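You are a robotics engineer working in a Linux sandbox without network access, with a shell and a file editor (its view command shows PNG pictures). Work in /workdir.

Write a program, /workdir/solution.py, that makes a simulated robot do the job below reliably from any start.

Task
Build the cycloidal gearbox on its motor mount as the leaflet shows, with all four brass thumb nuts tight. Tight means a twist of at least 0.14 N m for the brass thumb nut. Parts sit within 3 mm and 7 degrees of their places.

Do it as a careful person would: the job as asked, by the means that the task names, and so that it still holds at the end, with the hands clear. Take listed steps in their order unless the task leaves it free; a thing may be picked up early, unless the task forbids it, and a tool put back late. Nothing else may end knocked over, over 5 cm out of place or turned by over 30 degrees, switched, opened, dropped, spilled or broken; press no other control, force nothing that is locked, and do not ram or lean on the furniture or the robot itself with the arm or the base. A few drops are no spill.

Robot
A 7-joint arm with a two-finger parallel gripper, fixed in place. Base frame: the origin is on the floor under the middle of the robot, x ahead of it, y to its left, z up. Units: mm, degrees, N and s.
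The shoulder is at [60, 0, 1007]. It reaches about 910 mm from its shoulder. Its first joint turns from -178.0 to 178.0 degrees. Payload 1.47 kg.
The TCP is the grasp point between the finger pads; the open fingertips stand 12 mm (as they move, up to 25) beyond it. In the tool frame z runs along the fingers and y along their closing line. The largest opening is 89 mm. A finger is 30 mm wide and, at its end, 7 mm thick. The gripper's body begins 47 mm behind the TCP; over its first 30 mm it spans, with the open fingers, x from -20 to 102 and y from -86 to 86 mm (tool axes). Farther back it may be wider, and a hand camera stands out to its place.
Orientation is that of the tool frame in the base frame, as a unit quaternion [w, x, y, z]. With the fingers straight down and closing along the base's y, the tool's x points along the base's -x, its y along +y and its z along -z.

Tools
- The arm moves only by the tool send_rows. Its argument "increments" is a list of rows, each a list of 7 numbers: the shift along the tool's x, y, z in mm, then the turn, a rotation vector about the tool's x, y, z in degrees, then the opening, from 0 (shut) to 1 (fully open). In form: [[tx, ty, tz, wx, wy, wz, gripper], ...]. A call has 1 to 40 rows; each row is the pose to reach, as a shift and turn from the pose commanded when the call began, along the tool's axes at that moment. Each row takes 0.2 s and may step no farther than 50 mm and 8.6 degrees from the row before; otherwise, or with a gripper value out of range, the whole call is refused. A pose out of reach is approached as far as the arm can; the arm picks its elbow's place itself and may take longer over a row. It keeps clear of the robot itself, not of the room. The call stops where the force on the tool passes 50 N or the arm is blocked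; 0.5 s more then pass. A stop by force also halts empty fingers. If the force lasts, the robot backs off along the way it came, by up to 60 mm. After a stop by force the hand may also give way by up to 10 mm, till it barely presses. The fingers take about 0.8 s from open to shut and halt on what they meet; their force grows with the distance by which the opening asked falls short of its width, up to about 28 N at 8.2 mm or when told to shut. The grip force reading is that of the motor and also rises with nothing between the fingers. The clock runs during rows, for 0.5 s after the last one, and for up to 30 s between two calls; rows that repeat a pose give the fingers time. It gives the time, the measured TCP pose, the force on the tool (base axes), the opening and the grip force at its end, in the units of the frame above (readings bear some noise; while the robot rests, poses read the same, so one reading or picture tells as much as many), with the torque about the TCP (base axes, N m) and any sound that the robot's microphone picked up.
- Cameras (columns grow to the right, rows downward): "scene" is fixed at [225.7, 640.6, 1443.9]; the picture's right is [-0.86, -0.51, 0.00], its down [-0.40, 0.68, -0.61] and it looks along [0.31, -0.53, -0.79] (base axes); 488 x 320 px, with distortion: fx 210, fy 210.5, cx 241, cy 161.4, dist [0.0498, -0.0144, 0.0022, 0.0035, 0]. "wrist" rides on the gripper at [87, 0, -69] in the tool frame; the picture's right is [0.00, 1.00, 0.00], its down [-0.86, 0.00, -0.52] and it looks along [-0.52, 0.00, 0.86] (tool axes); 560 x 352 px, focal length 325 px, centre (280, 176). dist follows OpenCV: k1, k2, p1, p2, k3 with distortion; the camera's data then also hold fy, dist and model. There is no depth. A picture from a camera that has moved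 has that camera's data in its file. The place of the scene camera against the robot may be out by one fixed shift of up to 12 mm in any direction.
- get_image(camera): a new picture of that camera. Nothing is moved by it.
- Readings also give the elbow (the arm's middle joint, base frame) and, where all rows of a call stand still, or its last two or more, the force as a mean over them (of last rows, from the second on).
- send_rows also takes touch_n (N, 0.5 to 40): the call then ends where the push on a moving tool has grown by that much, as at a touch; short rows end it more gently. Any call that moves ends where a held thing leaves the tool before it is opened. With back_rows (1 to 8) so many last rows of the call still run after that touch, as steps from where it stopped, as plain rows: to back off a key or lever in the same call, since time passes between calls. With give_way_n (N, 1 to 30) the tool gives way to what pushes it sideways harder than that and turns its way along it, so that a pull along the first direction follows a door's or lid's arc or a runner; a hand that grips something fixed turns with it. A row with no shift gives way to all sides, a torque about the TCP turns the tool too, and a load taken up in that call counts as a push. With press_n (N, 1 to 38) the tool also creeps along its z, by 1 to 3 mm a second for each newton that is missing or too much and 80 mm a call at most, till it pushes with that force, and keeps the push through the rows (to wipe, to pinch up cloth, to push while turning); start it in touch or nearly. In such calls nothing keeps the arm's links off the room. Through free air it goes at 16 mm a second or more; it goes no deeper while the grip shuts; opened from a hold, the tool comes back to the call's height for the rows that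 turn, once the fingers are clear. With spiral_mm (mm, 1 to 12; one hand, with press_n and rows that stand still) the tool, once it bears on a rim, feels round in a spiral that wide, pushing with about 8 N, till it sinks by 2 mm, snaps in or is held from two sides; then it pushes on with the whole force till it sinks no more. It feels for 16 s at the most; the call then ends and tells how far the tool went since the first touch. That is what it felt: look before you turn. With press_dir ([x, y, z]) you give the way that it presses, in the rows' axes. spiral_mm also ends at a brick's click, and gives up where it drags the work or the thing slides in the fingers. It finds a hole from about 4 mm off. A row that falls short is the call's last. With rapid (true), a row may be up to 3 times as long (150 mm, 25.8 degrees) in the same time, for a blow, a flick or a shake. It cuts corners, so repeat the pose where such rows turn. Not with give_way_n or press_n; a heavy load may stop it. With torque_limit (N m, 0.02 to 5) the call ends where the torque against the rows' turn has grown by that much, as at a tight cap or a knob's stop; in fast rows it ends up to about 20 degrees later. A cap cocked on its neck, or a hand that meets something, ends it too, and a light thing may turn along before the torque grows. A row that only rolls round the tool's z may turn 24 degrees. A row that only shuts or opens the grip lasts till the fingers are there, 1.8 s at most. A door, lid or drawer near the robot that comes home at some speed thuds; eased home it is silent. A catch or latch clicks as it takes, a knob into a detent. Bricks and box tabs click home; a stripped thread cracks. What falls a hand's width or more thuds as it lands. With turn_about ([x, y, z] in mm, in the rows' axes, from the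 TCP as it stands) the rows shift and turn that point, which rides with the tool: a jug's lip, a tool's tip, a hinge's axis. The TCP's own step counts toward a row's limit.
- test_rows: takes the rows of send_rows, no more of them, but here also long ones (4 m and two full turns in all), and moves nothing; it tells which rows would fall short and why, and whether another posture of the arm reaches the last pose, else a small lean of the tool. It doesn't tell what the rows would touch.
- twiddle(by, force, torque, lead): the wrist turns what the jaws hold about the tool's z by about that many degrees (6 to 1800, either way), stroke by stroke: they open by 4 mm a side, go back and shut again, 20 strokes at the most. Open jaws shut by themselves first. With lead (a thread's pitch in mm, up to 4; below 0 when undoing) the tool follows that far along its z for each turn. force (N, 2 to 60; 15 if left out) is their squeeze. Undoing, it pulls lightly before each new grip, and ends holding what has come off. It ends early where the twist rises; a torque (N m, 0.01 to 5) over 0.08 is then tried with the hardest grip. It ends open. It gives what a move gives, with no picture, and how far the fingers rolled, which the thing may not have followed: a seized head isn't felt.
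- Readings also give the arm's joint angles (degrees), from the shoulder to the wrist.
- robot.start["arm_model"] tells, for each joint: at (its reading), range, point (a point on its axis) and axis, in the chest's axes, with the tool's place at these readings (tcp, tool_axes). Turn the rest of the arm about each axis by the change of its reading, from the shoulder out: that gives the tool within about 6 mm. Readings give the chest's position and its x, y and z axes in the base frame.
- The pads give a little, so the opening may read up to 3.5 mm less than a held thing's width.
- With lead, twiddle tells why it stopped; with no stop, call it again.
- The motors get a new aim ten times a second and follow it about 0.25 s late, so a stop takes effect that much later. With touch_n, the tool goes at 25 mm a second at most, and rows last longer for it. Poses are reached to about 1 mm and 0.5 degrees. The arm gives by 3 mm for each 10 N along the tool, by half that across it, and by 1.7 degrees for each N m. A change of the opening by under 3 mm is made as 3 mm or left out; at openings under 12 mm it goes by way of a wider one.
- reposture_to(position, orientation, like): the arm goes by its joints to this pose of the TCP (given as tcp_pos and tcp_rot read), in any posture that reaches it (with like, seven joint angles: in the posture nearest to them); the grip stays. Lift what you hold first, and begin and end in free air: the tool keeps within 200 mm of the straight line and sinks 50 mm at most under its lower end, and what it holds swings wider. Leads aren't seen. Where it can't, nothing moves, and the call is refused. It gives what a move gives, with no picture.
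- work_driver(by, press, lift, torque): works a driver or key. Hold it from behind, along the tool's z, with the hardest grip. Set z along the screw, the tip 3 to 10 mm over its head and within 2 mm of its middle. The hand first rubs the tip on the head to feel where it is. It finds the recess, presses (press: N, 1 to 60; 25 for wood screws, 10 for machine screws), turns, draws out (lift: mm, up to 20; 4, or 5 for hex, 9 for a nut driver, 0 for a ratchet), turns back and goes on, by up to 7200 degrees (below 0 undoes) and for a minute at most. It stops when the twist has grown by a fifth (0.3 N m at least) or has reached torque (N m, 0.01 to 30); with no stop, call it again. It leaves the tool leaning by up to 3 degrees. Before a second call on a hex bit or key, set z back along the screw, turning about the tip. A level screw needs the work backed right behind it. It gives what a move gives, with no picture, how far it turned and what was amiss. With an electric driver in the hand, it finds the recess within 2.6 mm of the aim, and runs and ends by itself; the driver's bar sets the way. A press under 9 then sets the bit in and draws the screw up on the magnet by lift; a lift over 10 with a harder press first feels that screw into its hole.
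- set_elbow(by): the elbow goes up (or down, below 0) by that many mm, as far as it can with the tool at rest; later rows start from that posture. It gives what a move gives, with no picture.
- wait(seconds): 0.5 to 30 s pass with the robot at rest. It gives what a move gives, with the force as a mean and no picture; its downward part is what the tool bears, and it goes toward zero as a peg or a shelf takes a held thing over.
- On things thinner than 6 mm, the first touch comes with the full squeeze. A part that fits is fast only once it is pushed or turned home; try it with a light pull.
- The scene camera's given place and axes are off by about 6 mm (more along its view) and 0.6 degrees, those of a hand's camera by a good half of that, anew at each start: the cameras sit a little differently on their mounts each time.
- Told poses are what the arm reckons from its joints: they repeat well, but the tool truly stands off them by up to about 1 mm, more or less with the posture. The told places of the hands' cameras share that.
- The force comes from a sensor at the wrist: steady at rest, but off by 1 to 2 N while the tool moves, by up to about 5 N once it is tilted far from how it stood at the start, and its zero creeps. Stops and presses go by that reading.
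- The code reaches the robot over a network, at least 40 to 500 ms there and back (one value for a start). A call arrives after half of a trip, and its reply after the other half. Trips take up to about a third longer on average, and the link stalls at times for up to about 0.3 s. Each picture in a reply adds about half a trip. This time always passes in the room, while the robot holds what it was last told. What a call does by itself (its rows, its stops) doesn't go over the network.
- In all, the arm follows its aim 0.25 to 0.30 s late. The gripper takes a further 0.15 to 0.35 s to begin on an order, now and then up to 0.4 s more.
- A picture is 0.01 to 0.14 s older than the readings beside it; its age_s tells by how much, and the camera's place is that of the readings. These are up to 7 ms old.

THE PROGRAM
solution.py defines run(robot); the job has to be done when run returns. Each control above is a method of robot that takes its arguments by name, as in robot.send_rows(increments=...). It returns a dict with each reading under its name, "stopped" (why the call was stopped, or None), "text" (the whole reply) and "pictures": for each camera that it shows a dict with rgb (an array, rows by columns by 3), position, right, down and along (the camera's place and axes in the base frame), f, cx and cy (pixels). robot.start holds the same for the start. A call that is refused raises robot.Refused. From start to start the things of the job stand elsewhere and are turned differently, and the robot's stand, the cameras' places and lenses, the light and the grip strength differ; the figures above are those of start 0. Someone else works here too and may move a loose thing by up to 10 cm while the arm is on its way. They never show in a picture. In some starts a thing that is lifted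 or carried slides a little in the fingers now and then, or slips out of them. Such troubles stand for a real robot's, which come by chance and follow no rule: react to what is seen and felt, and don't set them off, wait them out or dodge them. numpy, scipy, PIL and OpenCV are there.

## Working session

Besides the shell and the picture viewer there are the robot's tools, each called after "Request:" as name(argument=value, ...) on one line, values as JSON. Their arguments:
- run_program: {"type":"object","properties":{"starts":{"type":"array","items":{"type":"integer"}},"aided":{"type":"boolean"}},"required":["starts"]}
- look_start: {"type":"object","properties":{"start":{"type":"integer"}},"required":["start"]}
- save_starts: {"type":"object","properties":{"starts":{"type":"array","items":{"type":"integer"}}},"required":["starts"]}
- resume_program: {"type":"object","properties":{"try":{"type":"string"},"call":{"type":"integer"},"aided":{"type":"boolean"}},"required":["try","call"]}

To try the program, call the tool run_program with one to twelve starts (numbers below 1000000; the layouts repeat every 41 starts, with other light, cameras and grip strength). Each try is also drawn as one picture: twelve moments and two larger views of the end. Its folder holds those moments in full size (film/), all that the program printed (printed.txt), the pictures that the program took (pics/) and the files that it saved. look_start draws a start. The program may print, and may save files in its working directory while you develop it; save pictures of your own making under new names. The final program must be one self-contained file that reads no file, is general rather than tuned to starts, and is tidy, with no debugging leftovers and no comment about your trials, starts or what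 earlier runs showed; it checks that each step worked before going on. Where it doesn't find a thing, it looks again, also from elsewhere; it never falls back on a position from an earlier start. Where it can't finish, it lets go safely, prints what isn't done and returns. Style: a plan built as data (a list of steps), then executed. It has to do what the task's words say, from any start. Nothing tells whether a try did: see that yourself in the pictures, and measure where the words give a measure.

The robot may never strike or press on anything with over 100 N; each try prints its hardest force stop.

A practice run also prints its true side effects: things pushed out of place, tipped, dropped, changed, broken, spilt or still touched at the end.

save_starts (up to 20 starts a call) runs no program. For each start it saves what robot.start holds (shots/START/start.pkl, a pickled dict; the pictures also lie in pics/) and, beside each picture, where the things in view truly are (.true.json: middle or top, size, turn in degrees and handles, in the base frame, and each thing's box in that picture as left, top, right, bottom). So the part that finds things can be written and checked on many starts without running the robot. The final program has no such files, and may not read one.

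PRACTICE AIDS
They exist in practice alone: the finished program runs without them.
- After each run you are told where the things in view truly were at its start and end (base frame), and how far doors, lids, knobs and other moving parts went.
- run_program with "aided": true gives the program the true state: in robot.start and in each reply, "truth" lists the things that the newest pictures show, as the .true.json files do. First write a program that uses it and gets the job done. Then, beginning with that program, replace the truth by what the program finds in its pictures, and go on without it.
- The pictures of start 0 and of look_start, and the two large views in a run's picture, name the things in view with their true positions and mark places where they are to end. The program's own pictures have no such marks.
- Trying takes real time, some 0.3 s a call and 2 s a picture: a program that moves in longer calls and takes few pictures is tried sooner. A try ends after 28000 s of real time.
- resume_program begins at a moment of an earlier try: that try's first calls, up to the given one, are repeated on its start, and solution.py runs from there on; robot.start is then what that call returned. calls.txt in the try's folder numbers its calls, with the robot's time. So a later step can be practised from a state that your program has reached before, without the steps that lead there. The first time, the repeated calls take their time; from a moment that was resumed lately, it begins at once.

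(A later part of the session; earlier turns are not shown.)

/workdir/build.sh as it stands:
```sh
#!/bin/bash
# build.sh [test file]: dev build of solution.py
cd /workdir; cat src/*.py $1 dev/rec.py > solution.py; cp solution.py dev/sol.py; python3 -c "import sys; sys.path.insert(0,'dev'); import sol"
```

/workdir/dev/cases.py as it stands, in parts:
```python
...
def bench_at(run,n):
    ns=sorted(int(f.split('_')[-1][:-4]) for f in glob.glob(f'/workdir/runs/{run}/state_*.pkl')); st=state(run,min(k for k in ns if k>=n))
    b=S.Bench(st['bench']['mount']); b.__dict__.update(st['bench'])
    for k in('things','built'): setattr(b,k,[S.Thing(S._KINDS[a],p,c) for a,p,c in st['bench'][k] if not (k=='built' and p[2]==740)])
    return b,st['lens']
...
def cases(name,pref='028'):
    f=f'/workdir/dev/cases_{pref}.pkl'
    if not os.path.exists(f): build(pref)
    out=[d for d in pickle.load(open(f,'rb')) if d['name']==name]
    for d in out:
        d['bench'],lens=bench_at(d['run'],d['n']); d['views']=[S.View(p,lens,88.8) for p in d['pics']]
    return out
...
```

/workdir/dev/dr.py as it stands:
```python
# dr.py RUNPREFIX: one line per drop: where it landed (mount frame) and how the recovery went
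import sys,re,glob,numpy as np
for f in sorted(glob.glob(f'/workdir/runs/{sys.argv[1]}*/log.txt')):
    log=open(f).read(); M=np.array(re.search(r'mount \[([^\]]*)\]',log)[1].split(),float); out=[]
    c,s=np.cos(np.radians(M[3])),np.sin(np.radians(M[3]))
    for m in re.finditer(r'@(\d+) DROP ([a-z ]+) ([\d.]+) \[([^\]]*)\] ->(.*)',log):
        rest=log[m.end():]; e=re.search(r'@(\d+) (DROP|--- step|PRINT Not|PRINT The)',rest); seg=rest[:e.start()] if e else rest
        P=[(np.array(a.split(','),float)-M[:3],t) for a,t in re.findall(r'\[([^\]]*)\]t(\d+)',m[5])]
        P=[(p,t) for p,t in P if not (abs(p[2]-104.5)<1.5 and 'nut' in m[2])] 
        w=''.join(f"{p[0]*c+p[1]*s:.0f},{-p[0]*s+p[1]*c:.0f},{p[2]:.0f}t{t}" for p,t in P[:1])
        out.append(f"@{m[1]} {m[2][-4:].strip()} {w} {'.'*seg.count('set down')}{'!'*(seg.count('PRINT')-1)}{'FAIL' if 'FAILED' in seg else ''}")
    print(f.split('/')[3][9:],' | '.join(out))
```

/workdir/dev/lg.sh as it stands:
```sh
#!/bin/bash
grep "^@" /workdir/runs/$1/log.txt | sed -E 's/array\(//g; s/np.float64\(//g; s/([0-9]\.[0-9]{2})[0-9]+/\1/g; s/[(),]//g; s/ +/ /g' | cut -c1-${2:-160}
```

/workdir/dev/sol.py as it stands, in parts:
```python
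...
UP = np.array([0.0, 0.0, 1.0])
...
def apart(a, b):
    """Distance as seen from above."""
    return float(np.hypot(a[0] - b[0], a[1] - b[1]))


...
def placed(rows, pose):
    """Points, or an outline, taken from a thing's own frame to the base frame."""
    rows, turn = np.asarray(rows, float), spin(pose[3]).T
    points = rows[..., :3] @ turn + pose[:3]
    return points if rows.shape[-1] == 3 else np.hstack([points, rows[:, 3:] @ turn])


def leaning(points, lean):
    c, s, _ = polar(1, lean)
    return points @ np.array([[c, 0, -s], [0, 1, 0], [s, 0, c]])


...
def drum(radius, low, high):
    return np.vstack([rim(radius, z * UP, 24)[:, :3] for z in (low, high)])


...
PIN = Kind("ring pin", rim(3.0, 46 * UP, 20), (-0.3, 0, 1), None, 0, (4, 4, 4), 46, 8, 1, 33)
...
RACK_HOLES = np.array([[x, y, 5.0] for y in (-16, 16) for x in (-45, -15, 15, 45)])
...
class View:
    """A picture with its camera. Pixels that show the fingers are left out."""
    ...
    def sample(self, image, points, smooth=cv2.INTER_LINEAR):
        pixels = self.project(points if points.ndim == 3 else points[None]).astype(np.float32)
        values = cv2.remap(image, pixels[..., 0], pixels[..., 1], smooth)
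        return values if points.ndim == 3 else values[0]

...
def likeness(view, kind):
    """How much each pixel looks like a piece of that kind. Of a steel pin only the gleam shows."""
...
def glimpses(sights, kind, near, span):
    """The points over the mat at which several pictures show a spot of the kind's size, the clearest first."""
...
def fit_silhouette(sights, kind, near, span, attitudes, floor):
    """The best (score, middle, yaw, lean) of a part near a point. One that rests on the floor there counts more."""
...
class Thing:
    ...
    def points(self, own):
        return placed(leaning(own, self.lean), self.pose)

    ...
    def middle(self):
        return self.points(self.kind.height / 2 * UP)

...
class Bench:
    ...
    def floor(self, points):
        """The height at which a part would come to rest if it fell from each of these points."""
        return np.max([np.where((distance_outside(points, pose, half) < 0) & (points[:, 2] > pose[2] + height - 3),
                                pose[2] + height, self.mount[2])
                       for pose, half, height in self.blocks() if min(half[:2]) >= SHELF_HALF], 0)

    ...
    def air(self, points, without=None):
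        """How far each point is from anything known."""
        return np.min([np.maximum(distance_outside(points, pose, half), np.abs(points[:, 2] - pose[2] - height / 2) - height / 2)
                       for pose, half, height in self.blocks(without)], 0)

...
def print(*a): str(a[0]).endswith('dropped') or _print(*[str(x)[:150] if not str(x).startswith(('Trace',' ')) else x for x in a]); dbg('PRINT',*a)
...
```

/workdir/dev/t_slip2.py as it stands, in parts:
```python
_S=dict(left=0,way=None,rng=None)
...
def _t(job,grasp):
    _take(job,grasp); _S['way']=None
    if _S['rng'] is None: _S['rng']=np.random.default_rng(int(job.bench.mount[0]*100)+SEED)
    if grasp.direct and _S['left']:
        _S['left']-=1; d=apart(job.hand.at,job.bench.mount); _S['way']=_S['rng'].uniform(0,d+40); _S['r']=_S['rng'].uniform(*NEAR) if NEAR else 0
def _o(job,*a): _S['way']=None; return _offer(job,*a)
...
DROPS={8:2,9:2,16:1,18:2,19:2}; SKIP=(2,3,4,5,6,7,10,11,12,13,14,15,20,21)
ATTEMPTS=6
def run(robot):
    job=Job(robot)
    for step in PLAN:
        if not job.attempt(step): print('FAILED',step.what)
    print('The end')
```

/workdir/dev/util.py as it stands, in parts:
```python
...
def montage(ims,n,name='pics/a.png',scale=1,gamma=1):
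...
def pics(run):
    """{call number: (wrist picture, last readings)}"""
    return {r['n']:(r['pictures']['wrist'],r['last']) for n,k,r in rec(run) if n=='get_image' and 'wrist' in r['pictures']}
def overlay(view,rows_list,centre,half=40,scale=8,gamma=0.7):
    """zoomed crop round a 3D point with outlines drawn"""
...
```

View /workdir/pics/a.png

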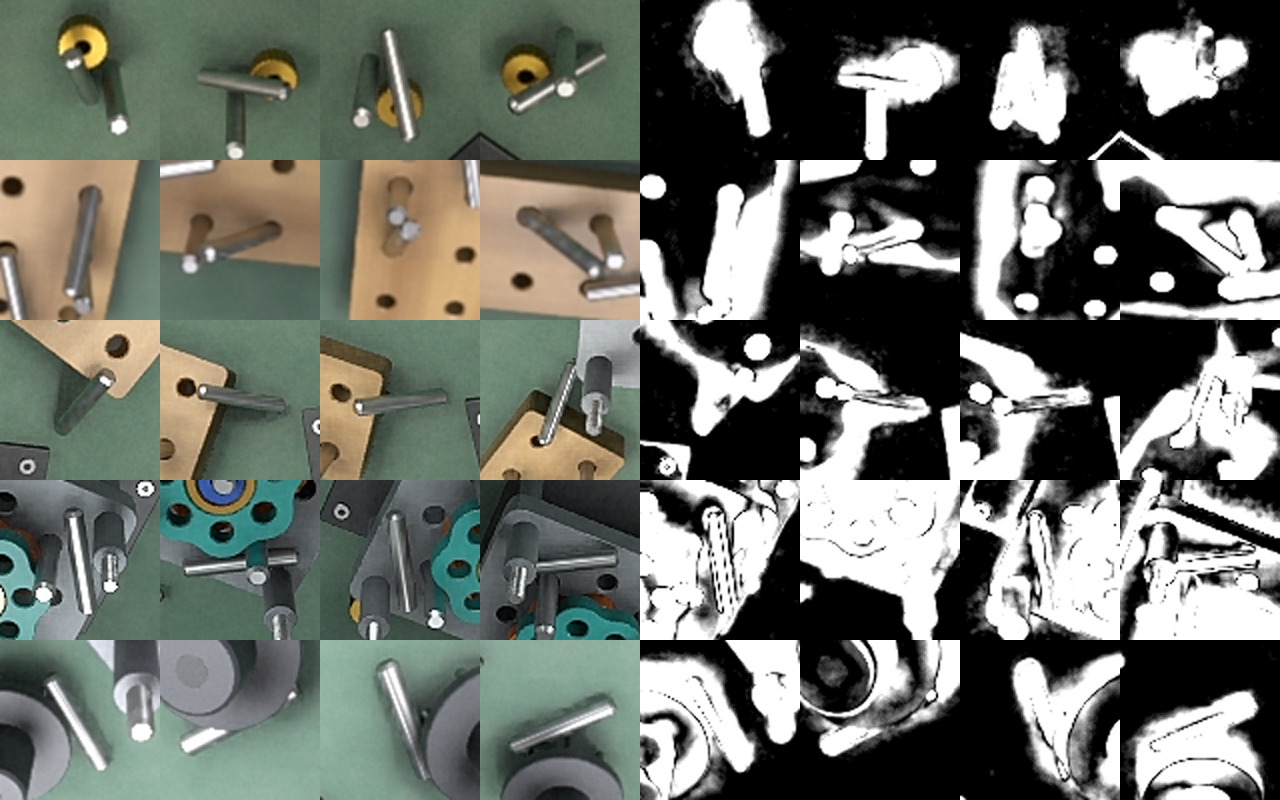

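```bash
cd /workdir && cat > dev/x.py <<'EOF'
import sys; sys.path.insert(0,'/workdir/dev')
from cases import *
C=cases('ring pin'); kind=S.PIN
b,lens=bench_at('031_start6',1); b.racked=list(S.RACK_HOLES[2:])
C.append(dict(c=np.array([496,417,757.]),tilt=51,bench=b,truth=None,views=[0,0]+[S.View(p,lens,88.8) for n,(p,l) in pics('031_start6').items() if 58<n<76][-4:]))
out=[]
for i,d in enumerate(C):
    b=d['bench']; T=[t['centre'] for t in d['truth'] or [] if 'ring pin' in t['name']]+[d['c']]; b.racked=list(S.RACK_HOLES)
    sights=[(v,S.likeness(v,kind)) for v in d['views'][2:]]
    P=S.glimpses(sights,kind,np.r_[d['c'][:2]+[25,-20],740],150); P=P[(b.air(P)>2.5)&(P[:,2]-b.floor(P)>5)]
    R=[]
    for p in P[:25]:
        sc,m,_,_=S.fit_silhouette(sights,kind,p-22.5*S.UP,4,[(0,0)],lambda q:q[:,2]-23)
        top=m+22.5*S.UP
        if b.air(top[None])[0]>2: R.append((sc,top))
    true=[sc for sc,t in R if np.linalg.norm(t-d['c'])<27]; bad=[(sc,t) for sc,t in R if min(np.linalg.norm(t-c) for c in T)>27]
    s=''
    if 20<d['tilt']<70: s+=f"T{i}:{max(true,default=0):.2f} "
    if bad: sc,t=max(bad,key=lambda x:x[0]); s+=f"{sc:.2f}(r{S.apart(t,b.mount):.0f},z{t[2]-740:.0f})"
    if s: out.append(s)
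print(' '.join(out))
EOF
python3 dev/x.py
```

```text
0.53(r2,z88) 0.37(r72,z9) 0.39(r39,z111) 0.35(r78,z55) 0.36(r72,z12) 0.37(r35,z118) 0.38(r57,z93) 0.59(r154,z50) 0.33(r193,z63) T10:0.53 0.37(r77,z77) 0.41(r116,z81) 0.43(r164,z63) 0.37(r66,z40) 0.46(r82,z65) 0.35(r103,z8) 0.45(r67,z11) 0.40(r250,z46) 0.39(r253,z80) 0.48(r252,z9) 0.32(r84,z66) 0.33(r66,z29) 0.29(r72,z116) 0.34(r42,z33) 0.46(r241,z45) 0.48(r378,z9) 0.27(r35,z77) 0.33(r64,z101) 0.30(r85,z52) 0.31(r63,z112) 0.43(r71,z9) 0.40(r72,z11) 0.34(r86,z63) 0.24(r88,z108) 0.36(r38,z42) 0.41(r170,z88) 0.36(r339,z10) T41:0.44 0.37(r220,z61) 0.38(r74,z33) 0.34(r95,z81) 0.42(r24,z142) 0.38(r101,z12) 0.41(r11,z126) T47:0.25 0.58(r167,z54)
```

```bash
cd /workdir && python3 - <<'EOF'
s=open('dev/x.py').read()
s=s.replace("C=cases('ring pin')","""import inspect
src=inspect.getsource(S.fit_silhouette).replace("score = np.mean([","score = np.sort([").replace("in sides], 0) - 0.05","in sides], 0)[:2].mean(0) - 0.05"); exec(src,S.__dict__)
C=cases('ring pin')""")
open('dev/x.py','w').write(s)
EOF
python3 dev/x.py
```

```text
0.44(r2,z88) 0.16(r59,z49) 0.23(r38,z111) 0.13(r74,z37) 0.14(r71,z14) 0.26(r23,z115) 0.22(r57,z93) 0.44(r154,z50) 0.15(r113,z129) T10:0.49 0.23(r94,z131) 0.20(r115,z81) 0.09(r72,z119) 0.17(r65,z39) 0.26(r81,z67) 0.17(r58,z97) 0.23(r66,z15) 0.25(r42,z40) 0.24(r250,z46) 0.24(r253,z80) 0.40(r253,z10) 0.17(r37,z110) 0.22(r66,z32) 0.17(r85,z136) 0.19(r163,z59) 0.39(r241,z47) 0.38(r378,z9) 0.12(r34,z79) 0.14(r64,z70) 0.11(r65,z73) 0.17(r62,z116) 0.24(r62,z67) 0.25(r74,z12) 0.15(r36,z99) 0.10(r90,z110) 0.10(r76,z78) 0.22(r170,z87) 0.24(r341,z8) T41:0.00 0.18(r221,z64) 0.21(r74,z32) 0.09(r113,z123) 0.28(r25,z142) 0.14(r59,z116) 0.21(r11,z125) T47:0.19 0.50(r167,z54)
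```

```bash
cd /workdir && cat > dev/x.py <<'EOF'
import sys,time; sys.path.insert(0,'/workdir/dev')
from cases import *
from sol import *
def propped_pin(views, gleam):
    """A leaning pin gleams at its upper end only. Gives its score, pose and lean, by the edges that run from there."""
    images = [np.log(cv2.GaussianBlur(view.rgb, (0, 0), 0.8) + 12) for view in views]

    def best(tops, yaws, leans):
        trials = np.array([[*top, yaw, lean] for top, yaw, lean in product(tops, yaws, leans)])
        axes = Rotation.from_euler("ZY", trials[:, 3:], degrees=True).apply(UP)
        lines, edges = trials[:, :3] - np.linspace(4, 43, 14)[:, None, None] * axes, []
        for (view, image), way in product(zip(views, images), (-1, 1)):
            out = np.cross(axes, gleam - view.place)
            out *= way / np.linalg.norm(out, axis=1, keepdims=True)
            across, along = (np.abs(view.sample(image, lines + 4 * out + step)
                                    - view.sample(image, lines + 4 * out - step)).max(-1) for step in (out, axes))
            edges.append(((across - 2 * along) / (across + 2 * along + 0.03)).mean(0))
        scores = np.sort(edges, 0)[:-2].mean(0)
        return scores.max(), trials[scores.argmax()]

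    _, (*top, yaw, lean) = best([gleam - 1.5 * UP], range(0, 360, 5), range(20, 80, 4))
    for step in (1.5,0.7):
      score, (*top, yaw, lean) = best(np.array(list(product((-step, 0, step), repeat=3))) + top, yaw + np.arange(-6, 7, 2), lean + np.arange(-4, 5, 2))
    return score, np.r_[placed(leaning(-PIN.height * UP, lean), [*top, yaw]), yaw], lean
C=cases('ring pin'); kind=S.PIN
b,lens=bench_at('031_start6',1); b.racked=list(S.RACK_HOLES[2:])
C.append(dict(c=np.array([496,417,757.]),tilt=51,bench=b,truth=None,views=[0,0]+[S.View(p,lens,88.8) for n,(p,l) in pics('031_start6').items() if 58<n<76][-4:]))
out=[]; t0=time.time()
for i,d in enumerate(C):
    b=d['bench']; T=[t['centre'] for t in d['truth'] or [] if 'ring pin' in t['name']]+[d['c']]; b.racked=list(S.RACK_HOLES)
    sights=[(v,S.likeness(v,kind)) for v in d['views'][2:]]
    P=S.glimpses(sights,kind,np.r_[d['c'][:2]+[25,-20],740],150); P=P[(b.air(P)>2.5)]
    R=[]
    for k,p in enumerate(P[:12]):
        sc,pose,lean=propped_pin(d['views'][2:],p); t=Thing(PIN,pose,sc,False,lean)
        if b.air(t.middle[None])[0]>1: R.append((sc,t.middle,k,lean))
    true=[(round(float(sc),2),k,float(l),int(np.linalg.norm(t-d['c']))) for sc,t,k,l in R if np.linalg.norm(t-d['c'])<8]; bad=[(sc,t) for sc,t,k,l in R if min(np.linalg.norm(t-c) for c in T)>27]
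    s=''
    if 20<d['tilt']<80: s+=f"T{i}:{max(true,default=0)} "
    if bad: sc,t=max(bad,key=lambda x:x[0]); s+=f"{sc:.2f}"
    if s: out.append(s)
import builtins; builtins.print(' '.join(out),(time.time()-t0)/48)
EOF
python3 dev/x.py
```

```text
0.19 T1:0 0.12 0.11 0.13 0.19 0.22 0.21 0.25 T10:(0.22, 3, 38.0, 5) 0.14 0.13 0.12 0.30 0.20 0.26 0.31 0.14 0.13 0.36 0.29 0.10 0.10 0.17 0.06 0.11 0.30 0.08 0.14 0.28 T31:0 0.12 0.17 0.19 0.11 0.16 T41:0 0.16 0.11 0.35 0.14 0.02 T47:0 0.40 1.5596960932016373
```

```bash
cd /workdir && python3 - <<'EOF'
s=open('dev/x.py').read()
s=s[:s.index('out=[]')]+'''
import builtins; ims=[]
for i in (10,41,47):
    d=C[i]; b=d['bench']; b.racked=[]
    sights=[(v,S.likeness(v,kind)) for v in d['views'][2:]]
    P=S.glimpses(sights,kind,np.r_[d['c'][:2]+[25,-20],740],150); P=P[(b.air(P)>2.5)]; R=[]
    for k,p in enumerate(P):
        if np.linalg.norm(p-d['c'])<28:
            sc,pose,lean=propped_pin(d['views'][2:],p); t=Thing(PIN,pose,sc,False,lean); R.append(t); builtins.print(i,k,(p-d['c']).round(),round(sc,2),lean,(t.middle-d['c']).round())
    t=min(R,key=lambda t:np.linalg.norm(t.middle-d['c']))
    for v in d['views'][2:]: ims.append(overlay(v,[t.points(drum(4,0,46)[::3])],d['c'],half=36,scale=2,gamma=0.9))
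montage(ims,12)
'''
open('dev/x.py','w').write(s)
EOF
python3 dev/x.py
```

```text
10 6 [ -9. -12.  14.] 0.22 38.0 [-2. -1. -5.]
10 8 [ -9. -14.  12.] 0.21 56.0 [-0.  1. -2.]
10 9 [ -7. -10.  10.] 0.21 36.0 [-0.  2. -8.]
10 11 [1. 0. 4.] 0.12 22.0 [ -2.   6. -20.]
10 12 [-5. -8.  6.] 0.15 36.0 [  0.   4. -12.]
10 14 [3. 2. 2.] 0.12 20.0 [ -3.   6. -23.]
10 15 [-5. -6.  8.] 0.18 38.0 [ 0.  4. -9.]
10 17 [-1. -2.  4.] 0.11 18.0 [ -2.   6. -19.]
10 19 [-3. -4.  6.] 0.12 34.0 [  1.   5. -12.]
10 27 [ 5.  8. -4.] 0.08 22.0 [ -6.   7. -28.]
10 52 [ 5. 10. -6.] 0.1 26.0 [ -6.   7. -28.]
10 53 [ 7. 12. -8.] 0.1 20.0 [  0.  12. -31.]
10 62 [ 3.  6. -4.] 0.1 20.0 [ -6.   5. -29.]
10 63 [-3. 16. 16.] 0.12 14.0 [ 2. 14. -7.]
10 67 [-3. 18. 18.] 0.13 14.0 [ 1. 15. -4.]
10 73 [ 7. 14. -8.] 0.12 20.0 [  1.  12. -32.]
10 76 [-1. 20. 16.] 0.11 16.0 [-10.  20.  -7.]
10 77 [3. 4. 8.] 0.06 34.0 [  5.  15. -14.]
10 95 [-1. 22. 14.] 0.1 18.0 [-10.  21.  -9.]
10 99 [ 1.  4. -2.] 0.11 20.0 [ -4.   6. -24.]
10 103 [ -9. -16.  16.] 0.22 38.0 [-3. -3. -3.]
41 1 [-9. 18. 16.] 0.28 44.0 [-6.  2. -2.]
41 4 [-9. 20. 16.] 0.26 32.0 [-5.  7. -3.]
41 6 [-1. 14. 16.] 0.5 44.0 [ 1. -1.  0.]
41 22 [-1. 12. 14.] 0.47 44.0 [ 1. -2. -2.]
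41 31 [-7. 10.  4.] 0.24 48.0 [ -3.  -6. -11.]
41 33 [-7. 12.  6.] 0.24 48.0 [ -3.  -6. -12.]
41 37 [-9. 16. 18.] 0.28 32.0 [-4.  6. -5.]
41 54 [-7.  8.  2.] 0.22 44.0 [ -4.  -8. -14.]
41 62 [-3.  8. -6.] 0.21 42.0 [ -0.  -5. -22.]
41 75 [-1. 16. 14.] 0.46 44.0 [ 1. -2. -2.]
41 80 [-9. 22. 14.] 0.31 12.0 [ -6.  15. -11.]
41 81 [-3. 20.  6.] 0.26 40.0 [ -2.   3. -12.]
41 83 [-5.  6. -2.] 0.18 40.0 [  0.  -7. -23.]
41 90 [-3. 22.  4.] 0.22 20.0 [ -7.  13. -18.]
47 38 [-7. 14. 15.] 0.33 48.0 [ 2. -0.  0.]
47 110 [-7. 16. 13.] 0.3 54.0 [ 1. -0.  0.]
47 116 [-5. 12. 17.] 0.33 46.0 [ 2. -1.  1.]
```

```bash
cd /workdir && cp dev/x.py dev/propped.py && python3 - <<'EOF'
s=open('dev/t_slip2.py').read()
s=s.replace("_S['way']=_S['rng'].uniform(0,d+40)","_S['way']=_S['rng'].uniform(0,d+100)")
s=s[:s.index('SEED=1')]+'''SEED=2; NEAR=None
DROPS={i:1 for i in range(2,22)}; SKIP=(20,21)
'''+s[s.index('ATTEMPTS=6'):].replace("print('FAILED',step.what)","print('FAILED',step.what); break")
open('dev/t_slip2.py','w').write(s)
EOF
./build.sh dev/t_slip2.py
```

```text
(no output)
```

Request:
run_program(starts=[2,4,8,10,13,16,19,33], aided=true)

```text
start 2: the program ran to its end; ended at 10024 s after 5203 calls; force stops 0; side effects: none; picture: runs/032_start2/film.png
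truly, at the start (base frame, mm): red cam middle [559.0, -426.0, 744.0], turned -95.0 degrees; bronze bush middle [720.0, -157.0, 744.0], turned 71.0 degrees; orange lobed disc middle [713.0, -339.0, 744.0], turned 167.0 degrees; blue cam middle [479.0, -277.0, 744.0], turned -172.0 degrees; bronze bush middle [540.0, -167.0, 744.0], turned 44.0 degrees; teal lobed disc middle [582.0, -295.0, 744.0], turned 59.0 degrees; steel ring pin middle [724.0, 21.0, 768.0], turned -102.0 degrees; steel ring pin middle [718.0, -9.0, 768.0], turned -102.0 degrees; steel ring pin middle [712.0, -38.0, 768.0], turned -102.0 degrees; steel ring pin middle [706.0, -68.0, 768.0], turned -102.0 degrees; steel ring pin middle [756.0, 14.0, 768.0], turned -102.0 degrees; steel ring pin middle [750.0, -15.0, 768.0], turned -102.0 degrees; steel ring pin middle [744.0, -45.0, 768.0], turned -102.0 degrees; steel ring pin middle [737.0, -74.0, 768.0], turned -102.0 degrees; dark output flange middle [726.0, -226.0, 766.0], turned 100.0 degrees; square gearbox cover middle [516.0, 150.0, 752.0], turned 112.0 degrees
truly, at the end (base frame, mm): bronze bush middle [720.0, -157.0, 744.0], turned 71.0 degrees; orange lobed disc middle [713.0, -339.0, 744.0], turned 167.0 degrees; blue cam middle [479.0, -277.0, 744.0], turned -172.0 degrees; bronze bush middle [540.0, -167.0, 744.0], turned 44.0 degrees; teal lobed disc middle [582.0, -295.0, 744.0], turned 59.0 degrees; steel ring pin middle [724.0, 21.0, 768.0], turned -102.0 degrees; steel ring pin middle [718.0, -9.0, 768.0], turned -102.0 degrees; steel ring pin middle [712.0, -38.0, 768.0], turned -102.0 degrees; steel ring pin middle [706.0, -68.0, 768.0], turned -102.0 degrees; steel ring pin middle [756.0, 14.0, 768.0], turned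 -102.0 degrees; steel ring pin middle [750.0, -15.0, 768.0], turned -102.0 degrees; steel ring pin middle [744.0, -45.0, 768.0], turned -102.0 degrees; steel ring pin middle [737.0, -74.0, 768.0], turned -102.0 degrees; dark output flange middle [726.0, -226.0, 766.0], turned 100.0 degrees; square gearbox cover middle [516.0, 150.0, 752.0], turned 112.0 degrees; brass thumb nut middle [543.0, -102.0, 747.0], turned 155.0 degrees
fit red cam: no loose red cam is found
fit red cam: no loose red cam is found
fit red cam: no loose red cam is found
fit red cam: no loose red cam is found
fit red cam: no loose red cam is found
FAILED fit red cam
The end
real s 5685 cpu 686

start 4: the program ran to its end; ended at 1623 s after 714 calls; force stops 0; side effects: none; picture: runs/032_start4/film.png
truly, at the start (base frame, mm): red cam middle [633.0, 228.0, 744.0], turned -29.0 degrees; bronze bush middle [622.0, 286.0, 744.0], turned -111.0 degrees; orange lobed disc middle [768.0, 283.0, 744.0], turned -144.0 degrees; blue cam middle [477.0, 62.0, 744.0], turned -65.0 degrees; bronze bush middle [567.0, 339.0, 744.0], turned 66.0 degrees; teal lobed disc middle [596.0, 420.0, 744.0], turned 77.0 degrees; steel ring pin middle [286.0, 580.0, 768.0], turned -58.0 degrees; steel ring pin middle [302.0, 554.0, 768.0], turned -58.0 degrees; steel ring pin middle [318.0, 529.0, 768.0], turned -58.0 degrees; steel ring pin middle [333.0, 503.0, 768.0], turned -58.0 degrees; steel ring pin middle [313.0, 597.0, 768.0], turned -58.0 degrees; steel ring pin middle [329.0, 571.0, 768.0], turned -58.0 degrees; steel ring pin middle [345.0, 546.0, 768.0], turned -58.0 degrees; steel ring pin middle [361.0, 520.0, 768.0], turned -58.0 degrees; dark output flange middle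 [601.0, 133.0, 766.0], turned 9.0 degrees; square gearbox cover middle [203.0, 466.0, 752.0], turned -61.0 degrees
truly, at the end (base frame, mm): orange lobed disc middle [451.0, 379.0, 806.0], turned 5.0 degrees; blue cam middle [449.0, 381.0, 815.0], turned -43.0 degrees; bronze bush middle [449.0, 381.0, 815.0], turned 121.0 degrees; teal lobed disc middle [448.0, 382.0, 815.0], turned -71.0 degrees; steel ring pin middle [286.0, 580.0, 768.0], turned -58.0 degrees; steel ring pin middle [302.0, 554.0, 768.0], turned -58.0 degrees; steel ring pin middle [318.0, 529.0, 768.0], turned -58.0 degrees; steel ring pin middle [333.0, 503.0, 768.0], turned -58.0 degrees; steel ring pin middle [313.0, 597.0, 768.0], turned -58.0 degrees; steel ring pin middle [329.0, 571.0, 768.0], turned -58.0 degrees; steel ring pin middle [278.0, 368.0, 763.0], turned 76.0 degrees; steel ring pin middle [473.0, 357.0, 813.0], turned -123.0 degrees; dark output flange middle [601.0, 133.0, 766.0], turned 9.0 degrees; square gearbox cover middle [203.0, 466.0, 752.0], turned -61.0 degrees; brass thumb nut middle [446.0, 510.0, 747.0], turned -114.0 degrees; brass thumb nut middle [354.0, 343.0, 747.0], turned -171.0 degrees
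fit blue cam: the blue cam does not come up
fit blue cam: the blue cam does not come up
fit teal disc: the fingers stopped 26 mm apart on the teal disc
fit teal disc: the arm did not get to [431. 487. 846. 277.  -1.]: out of reach
fit ring pin 2: the arm did not get to [265. 346. 940. 239. -18.]: out of reach
fit ring pin 2: the arm did not get to [265. 346. 950. 239. -27.]: out of reach
fit ring pin 2: the arm did not get to [264. 346. 950. 240. -26.]: out of reach
fit ring pin 2: the arm did not get to [264. 346. 950. 240. -26.]: out of reach
fit ring pin 2: the arm did not get to [264. 346. 950. 240. -26.]: out of reach
FAILED fit ring pin 2
The end
real s 1001 cpu 100

start 8: the program ran to its end; ended at 2325 s after 1102 calls; force stops 0; side effects: none; picture: runs/032_start8/film.png
truly, at the start (base frame, mm): red cam middle [252.0, 347.0, 744.0], turned -65.0 degrees; bronze bush middle [284.0, 284.0, 744.0], turned 146.0 degrees; orange lobed disc middle [475.0, 434.0, 744.0], turned 59.0 degrees; blue cam middle [475.0, 47.0, 744.0], turned -103.0 degrees; bronze bush middle [442.0, 278.0, 744.0], turned 145.0 degrees; teal lobed disc middle [566.0, 115.0, 744.0], turned 171.0 degrees; steel ring pin middle [278.0, 604.0, 768.0], turned -75.0 degrees; steel ring pin middle [286.0, 576.0, 768.0], turned -75.0 degrees; steel ring pin middle [293.0, 547.0, 768.0], turned -75.0 degrees; steel ring pin middle [301.0, 518.0, 768.0], turned -75.0 degrees; steel ring pin middle [309.0, 613.0, 768.0], turned -75.0 degrees; steel ring pin middle [317.0, 584.0, 768.0], turned -75.0 degrees; steel ring pin middle [324.0, 555.0, 768.0], turned -75.0 degrees; steel ring pin middle [332.0, 526.0, 768.0], turned -75.0 degrees; dark output flange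 middle [516.0, 219.0, 766.0], turned -157.0 degrees; square gearbox cover middle [171.0, 411.0, 752.0], turned 49.0 degrees
truly, at the end (base frame, mm): orange lobed disc middle [408.0, 408.0, 805.0], turned 69.0 degrees; blue cam middle [378.0, 381.0, 815.0], turned -36.0 degrees; bronze bush middle [378.0, 380.0, 815.0], turned 21.0 degrees; teal lobed disc middle [378.0, 379.0, 816.0], turned 43.0 degrees; steel ring pin middle [375.0, 426.0, 811.0], turned 62.0 degrees; steel ring pin middle [422.0, 222.0, 763.0], turned -125.0 degrees; steel ring pin middle [301.0, 517.0, 768.0], turned -75.0 degrees; steel ring pin middle [467.0, 132.0, 763.0], turned 43.0 degrees; steel ring pin middle [403.0, 403.0, 813.0], turned 46.0 degrees; steel ring pin middle [412.0, 379.0, 813.0], turned -69.0 degrees; steel ring pin middle [402.0, 357.0, 813.0], turned -63.0 degrees; dark output flange middle [516.0, 219.0, 766.0], turned -157.0 degrees; square gearbox cover middle [171.0, 411.0, 752.0], turned 49.0 degrees; brass thumb nut middle [256.0, 238.0, 747.0], turned 130.0 degrees; brass thumb nut middle [482.0, 332.0, 747.0], turned 20.0 degrees; brass thumb nut middle [288.0, 362.0, 747.0], turned -134.0 degrees
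fit ring pin 4: the ring pin stays 14 mm over its seat
fit ring pin 4: the fingers hold nothing
fit ring pin 4: the ring pin stays 15 mm over its seat
fit ring pin 4: the ring pin stays 10 mm over its seat
fit ring pin 4: the hand met something on its way to the ring pin
FAILED fit ring pin 4
The end
real s 1742 cpu 180

start 10: the program ran to its end; ended at 2224 s after 1138 calls; force stops 0; side effects: none; picture: runs/032_start10/film.png
truly, at the start (base frame, mm): red cam middle [837.0, 255.0, 744.0], turned -7.0 degrees; bronze bush middle [658.0, 269.0, 744.0], turned 48.0 degrees; orange lobed disc middle [427.0, 202.0, 744.0], turned -81.0 degrees; blue cam middle [551.0, 455.0, 744.0], turned 19.0 degrees; bronze bush middle [536.0, 225.0, 744.0], turned -123.0 degrees; teal lobed disc middle [624.0, 71.0, 744.0], turned -91.0 degrees; steel ring pin middle [387.0, 563.0, 768.0], turned -46.0 degrees; steel ring pin middle [408.0, 541.0, 768.0], turned -46.0 degrees; steel ring pin middle [429.0, 520.0, 768.0], turned -46.0 degrees; steel ring pin middle [450.0, 498.0, 768.0], turned -46.0 degrees; steel ring pin middle [410.0, 585.0, 768.0], turned -46.0 degrees; steel ring pin middle [431.0, 564.0, 768.0], turned -46.0 degrees; steel ring pin middle [452.0, 542.0, 768.0], turned -46.0 degrees; steel ring pin middle [473.0, 521.0, 768.0], turned -46.0 degrees; dark output flange middle [606.0, 179.0, 766.0], turned 64.0 degrees; square gearbox cover middle [380.0, 408.0, 752.0], turned -4.0 degrees
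truly, at the end (base frame, mm): teal lobed disc middle [554.0, 346.0, 815.0], turned -21.0 degrees; steel ring pin middle [452.0, 487.0, 764.0], turned -130.0 degrees; steel ring pin middle [557.0, 376.0, 813.0], turned -100.0 degrees; dark output flange middle [606.0, 179.0, 766.0], turned 63.0 degrees; square gearbox cover middle [380.0, 408.0, 752.0], turned -4.0 degrees; brass thumb nut middle [664.0, 454.0, 747.0], turned -23.0 degrees; brass thumb nut middle [717.0, 411.0, 747.0], turned -136.0 degrees; brass thumb nut middle [462.0, 682.0, 747.0], turned 36.0 degrees; wooden pin block middle [430.0, 542.0, 750.0], turned -46.0 degrees; gearbox leaflet middle [805.0, 544.0, 873.0], turned -45.0 degrees
fit orange disc: the fingers stopped 31 mm apart on the orange disc
fit orange disc: the arm did not get to [564. 342. 903. 224.  -1.]: out of reach
fit orange disc: the fingers stopped 31 mm apart on the orange disc
fit orange disc: the arm did not get to [560. 349. 908.  57.   1.]: out of reach
fit ring pin 8: the fingers hold nothing
fit ring pin 8: the fingers hold nothing
fit ring pin 8: the fingers hold nothing
fit ring pin 8: the fingers hold nothing
fit ring pin 8: the fingers hold nothing
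dump(dict(done=done,lens=job.hand.lens,opening=job.hand.opening,bench={**{k:v for k,v in b.__dict__.items() if k!='grid'},'things':t(b.things),'built':t(b.built)}),open(f'state_{_R.n}.pkl','wb'))
    ~~~~~~~~^^^^^^^^^^^^^^^^^^^^^^^^^^^^^^^^^^^^^^^^^^^^^^^^^^^^^^^^^^^^^^^^^^^^^^^^^^^^^^^^^^^^^^^^^^^^^^^^^^^^^^^^^^^^^^^^^^^^^^^^^^^^^^^^^^^^^^^^^^^^^^^^^^^^^^^^^^^^^^^^^^^^^^^^^^^^^^^^^^^^^^^^^^^^^^^
_pickle.PicklingError: Can't pickle <class '<run_path>.Kind'>: import of module '<run_path>' failed

real s 1435 cpu 180

start 13: the program ran to its end; ended at 2054 s after 1026 calls; force stops 0; side effects: none; picture: runs/032_start13/film.png
truly, at the start (base frame, mm): red cam middle [772.0, -121.0, 744.0], turned 166.0 degrees; bronze bush middle [570.0, -96.0, 744.0], turned 70.0 degrees; orange lobed disc middle [448.0, -263.0, 744.0], turned 89.0 degrees; blue cam middle [539.0, -231.0, 744.0], turned -113.0 degrees; bronze bush middle [764.0, -387.0, 744.0], turned -35.0 degrees; teal lobed disc middle [512.0, -504.0, 744.0], turned 91.0 degrees; steel ring pin middle [620.0, 140.0, 768.0], turned -81.0 degrees; steel ring pin middle [624.0, 111.0, 768.0], turned -81.0 degrees; steel ring pin middle [629.0, 81.0, 768.0], turned -81.0 degrees; steel ring pin middle [634.0, 51.0, 768.0], turned -81.0 degrees; steel ring pin middle [652.0, 145.0, 768.0], turned -81.0 degrees; steel ring pin middle [656.0, 116.0, 768.0], turned -81.0 degrees; steel ring pin middle [661.0, 86.0, 768.0], turned -81.0 degrees; steel ring pin middle [665.0, 56.0, 768.0], turned -81.0 degrees; dark output flange middle [555.0, -397.0, 766.0], turned 152.0 degrees; square gearbox cover middle [465.0, -118.0, 752.0], turned -35.0 degrees
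truly, at the end (base frame, mm): orange lobed disc middle [638.0, -152.0, 806.0], turned 116.0 degrees; blue cam middle [637.0, -148.0, 815.0], turned -89.0 degrees; bronze bush middle [637.0, -148.0, 815.0], turned 5.0 degrees; teal lobed disc middle [638.0, -147.0, 815.0], turned -116.0 degrees; steel ring pin middle [614.0, -172.0, 813.0], turned 145.0 degrees; steel ring pin middle [605.0, -150.0, 813.0], turned -160.0 degrees; steel ring pin middle [615.0, -127.0, 813.0], turned 35.0 degrees; steel ring pin middle [637.0, -118.0, 813.0], turned -6.0 degrees; steel ring pin middle [660.0, -127.0, 813.0], turned 179.0 degrees; steel ring pin middle [669.0, -150.0, 813.0], turned -126.0 degrees; steel ring pin middle [660.0, -172.0, 813.0], turned -62.0 degrees; steel ring pin middle [637.0, -182.0, 813.0], turned -71.0 degrees; dark output flange middle [555.0, -397.0, 766.0], turned 152.0 degrees; square gearbox cover middle [465.0, -118.0, 752.0], turned -35.0 degrees; brass thumb nut middle [650.0, -42.0, 747.0], turned 91.0 degrees; brass thumb nut middle [491.0, 33.0, 747.0], turned -75.0 degrees
fit bronze bush 1: the fingers hold nothing
dump(dict(done=done,lens=job.hand.lens,opening=job.hand.opening,bench={**{k:v for k,v in b.__dict__.items() if k!='grid'},'things':t(b.things),'built':t(b.built)}),open(f'state_{_R.n}.pkl','wb'))
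    ~~~~~~~~^^^^^^^^^^^^^^^^^^^^^^^^^^^^^^^^^^^^^^^^^^^^^^^^^^^^^^^^^^^^^^^^^^^^^^^^^^^^^^^^^^^^^^^^^^^^^^^^^^^^^^^^^^^^^^^^^^^^^^^^^^^^^^^^^^^^^^^^^^^^^^^^^^^^^^^^^^^^^^^^^^^^^^^^^^^^^^^^^^^^^^^^^^^^^^^
_pickle.PicklingError: Can't pickle <class '<run_path>.Kind'>: import of module '<run_path>' failed

real s 1325 cpu 146

start 16: the program ran to its end; ended at 2586 s after 1193 calls; force stops 0; side effects: none; picture: runs/032_start16/film.png
truly, at the start (base frame, mm): red cam middle [603.0, -537.0, 744.0], turned -166.0 degrees; bronze bush middle [306.0, -298.0, 744.0], turned 97.0 degrees; orange lobed disc middle [589.0, -105.0, 744.0], turned -122.0 degrees; blue cam middle [652.0, -416.0, 744.0], turned 2.0 degrees; bronze bush middle [654.0, -342.0, 744.0], turned 140.0 degrees; teal lobed disc middle [347.0, -435.0, 744.0], turned 108.0 degrees; steel ring pin middle [556.0, 66.0, 768.0], turned -87.0 degrees; steel ring pin middle [559.0, 6.0, 768.0], turned -87.0 degrees; steel ring pin middle [561.0, -24.0, 768.0], turned -87.0 degrees; steel ring pin middle [588.0, 68.0, 768.0], turned -87.0 degrees; steel ring pin middle [590.0, 38.0, 768.0], turned -87.0 degrees; steel ring pin middle [591.0, 8.0, 768.0], turned -87.0 degrees; steel ring pin middle [593.0, -22.0, 768.0], turned -87.0 degrees; dark output flange middle [295.0, -153.0, 766.0], turned -111.0 degrees; square gearbox cover middle [399.0, -4.0, 752.0], turned 167.0 degrees; brass thumb nut middle [499.0, 102.0, 747.0], turned -129.0 degrees
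truly, at the end (base frame, mm): bronze bush middle [487.0, -198.0, 815.0], turned -131.0 degrees; orange lobed disc middle [486.0, -202.0, 806.0], turned 14.0 degrees; blue cam middle [487.0, -198.0, 815.0], turned -91.0 degrees; teal lobed disc middle [488.0, -197.0, 815.0], turned -115.0 degrees; steel ring pin middle [465.0, -222.0, 813.0], turned -169.0 degrees; steel ring pin middle [455.0, -200.0, 813.0], turned -159.0 degrees; steel ring pin middle [464.0, -177.0, 813.0], turned 36.0 degrees; steel ring pin middle [487.0, -168.0, 813.0], turned -9.0 degrees; steel ring pin middle [510.0, -177.0, 813.0], turned 140.0 degrees; steel ring pin middle [519.0, -200.0, 813.0], turned -73.0 degrees; steel ring pin middle [510.0, -223.0, 813.0], turned 26.0 degrees; steel ring pin middle [487.0, -232.0, 813.0], turned 109.0 degrees; dark output flange middle [295.0, -153.0, 766.0], turned -111.0 degrees; square gearbox cover middle [399.0, -4.0, 752.0], turned 167.0 degrees; brass thumb nut middle [499.0, 102.0, 747.0], turned -129.0 degrees; brass thumb nut middle [402.0, -174.0, 747.0], turned 5.0 degrees
dump(dict(done=done,lens=job.hand.lens,opening=job.hand.opening,bench={**{k:v for k,v in b.__dict__.items() if k!='grid'},'things':t(b.things),'built':t(b.built)}),open(f'state_{_R.n}.pkl','wb'))
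    ~~~~~~~~^^^^^^^^^^^^^^^^^^^^^^^^^^^^^^^^^^^^^^^^^^^^^^^^^^^^^^^^^^^^^^^^^^^^^^^^^^^^^^^^^^^^^^^^^^^^^^^^^^^^^^^^^^^^^^^^^^^^^^^^^^^^^^^^^^^^^^^^^^^^^^^^^^^^^^^^^^^^^^^^^^^^^^^^^^^^^^^^^^^^^^^^^^^^^^^
_pickle.PicklingError: Can't pickle <class '<run_path>.Kind'>: import of module '<run_path>' failed

real s 1627 cpu 195

start 19: the program ran to its end; ended at 1054 s after 474 calls; force stops 0; side effects: none; picture: runs/032_start19/film.png
truly, at the start (base frame, mm): bronze bush middle [601.0, -92.0, 744.0], turned 159.0 degrees; orange lobed disc middle [390.0, -300.0, 744.0], turned -11.0 degrees; blue cam middle [367.0, -99.0, 744.0], turned -53.0 degrees; bronze bush middle [626.0, -363.0, 744.0], turned 33.0 degrees; teal lobed disc middle [484.0, -287.0, 744.0], turned 144.0 degrees; steel ring pin middle [574.0, 169.0, 768.0], turned -106.0 degrees; steel ring pin middle [566.0, 141.0, 768.0], turned -106.0 degrees; steel ring pin middle [557.0, 112.0, 768.0], turned -106.0 degrees; steel ring pin middle [549.0, 83.0, 768.0], turned -106.0 degrees; steel ring pin middle [605.0, 160.0, 768.0], turned -106.0 degrees; steel ring pin middle [596.0, 132.0, 768.0], turned -106.0 degrees; steel ring pin middle [588.0, 103.0, 768.0], turned -106.0 degrees; steel ring pin middle [580.0, 74.0, 768.0], turned -106.0 degrees; dark output flange middle [573.0, -273.0, 766.0], turned -89.0 degrees; square gearbox cover middle [402.0, 133.0, 752.0], turned -175.0 degrees; brass thumb nut middle [434.0, -15.0, 747.0], turned 45.0 degrees
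truly, at the end (base frame, mm): bronze bush middle [601.0, -92.0, 744.0], turned 159.0 degrees; orange lobed disc middle [390.0, -300.0, 744.0], turned -11.0 degrees; steel ring pin middle [574.0, 169.0, 768.0], turned -106.0 degrees; steel ring pin middle [566.0, 141.0, 768.0], turned -106.0 degrees; steel ring pin middle [605.0, 160.0, 768.0], turned -106.0 degrees; square gearbox cover middle [402.0, 133.0, 752.0], turned -175.0 degrees; brass thumb nut middle [434.0, -15.0, 747.0], turned 45.0 degrees; brass thumb nut middle [415.0, -62.0, 747.0], turned -90.0 degrees; brass thumb nut middle [597.0, 20.0, 747.0], turned -177.0 degrees; wooden pin block middle [577.0, 122.0, 750.0], turned -106.0 degrees; gearbox leaflet middle [769.0, -34.0, 873.0], turned -95.0 degrees
fit red cam: the hand met something on its way to the red cam
fit red cam: the hand met something on its way to the red cam
fit red cam: the hand met something on its way to the red cam
fit red cam: the fingers hold nothing
fit red cam: no loose red cam is found
FAILED fit red cam
The end
real s 665 cpu 110

start 33: the program ran to its end; ended at 2356 s after 1243 calls; force stops 0; side effects: none; picture: runs/032_start33/film.png
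truly, at the start (base frame, mm): red cam middle [399.0, 270.0, 744.0], turned -51.0 degrees; bronze bush middle [605.0, 106.0, 744.0], turned 162.0 degrees; orange lobed disc middle [458.0, 192.0, 744.0], turned -128.0 degrees; blue cam middle [797.0, 193.0, 744.0], turned -163.0 degrees; bronze bush middle [407.0, 340.0, 744.0], turned -62.0 degrees; teal lobed disc middle [695.0, 184.0, 744.0], turned 82.0 degrees; steel ring pin middle [516.0, 569.0, 768.0], turned -69.0 degrees; steel ring pin middle [527.0, 541.0, 768.0], turned -69.0 degrees; steel ring pin middle [538.0, 513.0, 768.0], turned -69.0 degrees; steel ring pin middle [548.0, 484.0, 768.0], turned -69.0 degrees; steel ring pin middle [546.0, 580.0, 768.0], turned -69.0 degrees; steel ring pin middle [557.0, 552.0, 768.0], turned -69.0 degrees; steel ring pin middle [567.0, 524.0, 768.0], turned -69.0 degrees; steel ring pin middle [578.0, 496.0, 768.0], turned -69.0 degrees; dark output flange middle [540.0, 230.0, 766.0], turned 57.0 degrees; square gearbox cover middle [373.0, 437.0, 752.0], turned 147.0 degrees
truly, at the end (base frame, mm): red cam middle [689.0, -106.0, 748.0], turned 102.0 degrees; bronze bush middle [605.0, 106.0, 744.0], turned 162.0 degrees; orange lobed disc middle [458.0, 192.0, 744.0], turned -128.0 degrees; blue cam middle [797.0, 193.0, 744.0], turned -163.0 degrees; bronze bush middle [407.0, 340.0, 744.0], turned -62.0 degrees; teal lobed disc middle [695.0, 184.0, 744.0], turned 82.0 degrees; steel ring pin middle [516.0, 569.0, 768.0], turned -69.0 degrees; steel ring pin middle [527.0, 541.0, 768.0], turned -69.0 degrees; steel ring pin middle [538.0, 513.0, 768.0], turned -69.0 degrees; steel ring pin middle [548.0, 484.0, 768.0], turned -69.0 degrees; steel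 ring pin middle [546.0, 580.0, 768.0], turned -69.0 degrees; steel ring pin middle [557.0, 552.0, 768.0], turned -69.0 degrees; steel ring pin middle [567.0, 524.0, 768.0], turned -69.0 degrees; steel ring pin middle [578.0, 496.0, 768.0], turned -69.0 degrees; dark output flange middle [540.0, 230.0, 766.0], turned 57.0 degrees; square gearbox cover middle [373.0, 437.0, 752.0], turned 147.0 degrees
fit red cam: no loose red cam is found
fit red cam: no loose red cam is found
fit red cam: no loose red cam is found
fit red cam: no loose red cam is found
fit red cam: no loose red cam is found
FAILED fit red cam
The end
real s 1352 cpu 187
```

```bash
cd /workdir && sed -i "s/if k!='grid'}/if k not in('grid','fallen')}/" dev/rec.py && python3 dev/dr.py 032 | sed -E 's/@[0-9]+ (pin|cam|bush|disc|nut) ([-0-9,]+t(0|180))? +\|/o/g'; cat > dev/f.sh <<'EOF'
#!/bin/bash
# f.sh RUN stepA stepB lines [width]
/workdir/dev/lg.sh $1 ${5:-130} | awk "/step $2 /,/step $3 /" | grep -v "pin ra\|A Up\|standing 0.0\|--- step" | sed -E 's/\.[0-9]+ /. /3g' | uniq | head -$4
EOF
chmod +x dev/f.sh; dev/f.sh 032_start2 2 3 16; echo; dev/f.sh 032_start19 2 3 26; echo;  dev/f.sh 032_start33 2 3 9
```

```text
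10 o o @170 disc -5,3,73t19 .!!!! | o o @471 disc 105,-62,15t25 . | o o o o o @908 pin -192,6,4t90 .. | @1049 pin -174,27,24t90 .!!!!!FAIL
13 o o @202 disc 20,-34,89t90 . | o @376 bush 1,1,66t0 . | o o @620 pin -111,51,4t90 . | o o o o @966 pin  FAIL
16 o @141 disc -76,67,7t174 . | o o o @440 pin 11,7,84t90 . | o @627 pin -80,103,4t90 .. | o o o @920 pin -49,-32,9t90 .. | @1134 pin 0,-32,73t180 FAIL
19 @48 cam 36,-12,9t180 !!!!!!FAIL
2 @48 cam 146,74,8t90 !!!!!!FAIL
33 @50 cam 463,-224,8t90 !!!!!!FAIL
4 @46 cam 202,16,8t90 . | o @239 cam 22,-42,64t180 .!! | o @468 disc -96,63,13t163 .!! | o @656 pin -100,27,4t90 .!!!!!!FAIL
8 @46 cam -63,-108,4t0 . | o @161 disc -4,34,69t16  | o o o @381 pin -40,-21,64t90 .. | o @657 pin -138,87,24t90 . | @768 pin 0,32,73t180 .....!!!!!!FAIL
@37 search ['red ca' 0.0 559 -425 744 0.83]
@39 look 0.85
@39 take [ 559.08 -425.83 740. 269.07] roll 19. tilt 0 0. True room 49. 30 [ 0. 0. 27.59] 0
@48 DROP red cam 0.0 [ 636.4 -101. 893.2] -> [711 -245 748]t90
@48 PRINT fit red cam: dropped
@52 felt nothing
@69 search []
@270 search ['red ca' 90 708 -247 753 0.69]
@327 search []
@371 search ['red ca' 90 707 -246 751 0.71]
@424 search []
@631 search ['red ca' 90 707 -246 751 -0.12]
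@692 search []
@903 search ['red ca' 90 708 -247 753 -0.61]
@919 PRINT fit red cam: no loose red cam is found
@960 search []

@36 search ['red ca' 0.0 481 -357 744 0.83]
@38 look 0.89
@38 take [ 482.11 -358.28 740. 78. ] roll -81. tilt 0 0. True room 17. 30 [ 0. 0. 27.59] 0
@48 DROP red cam 0.0 [ 488. -108.6 884.7] -> [476 -136 749]t180
@48 PRINT fit red cam: dropped
@53 felt nothing
@70 search []
@123 search ['red ca' 90 475 -139 752 0.78]
@139 lying 0.7 [ 476.35 -138. 750.21] 4. 0
@139 take [ 476.35 -138.2 745. 4. ] roll -90. tilt 0 0. False room -3. 30 [ 0. 0. 27.59] -60
@145 PRINT fit red cam: the hand met something on its way to the red cam
@146 search ['red ca' 0 476 -138 750 1.0]
@162 lying 0.71 [ 476.17 -137. 750. ] 0. 0
@162 take [ 476.17 -137.91 746. 0. ] roll 108. tilt 0 0. False room -3. 30 [ 0. 0. 27.59] 60
@168 PRINT fit red cam: the hand met something on its way to the red cam
@169 search ['red ca' 0 476 -137 750 0.88]
@185 lying 0.7 [ 476. -138.12 750.38] 0. 0
@185 take [ 476. -138.12 745.88 0. ] roll -94. tilt 0 0. False room -3. 30 [ 0. 0. 27.59] -60
@191 PRINT fit red cam: the hand met something on its way to the red cam
@192 search ['red ca' 0 475 -138 750 0.76]
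@208 lying 0.71 [ 476.43 -138. 750. ] 4. 0
@208 take [ 476.43 -138.44 746. 4. ] roll 114. tilt -60 0. False room -1. 23 [-15. 0. 26.34] 60
@215 PRINT fit red cam: the fingers hold nothing
@253 search []
@474 search []
@474 PRINT fit red cam: no loose red cam is found

@37 search ['red ca' 0.0 398 270 744 0.82]
@39 look 0.87
@39 take [398.8 270.58 740. 309.06] roll 0. tilt 0 0. True room 14. 30 [ 0. 0. 27.59] 0
@50 DROP red cam 0.0 [522.7 378. 885.4] -> [689 -106 748]t90
@50 PRINT fit red cam: dropped
@55 felt nothing
@72 search []
@296 search []
@296 PRINT fit red cam: no loose red cam is found
```

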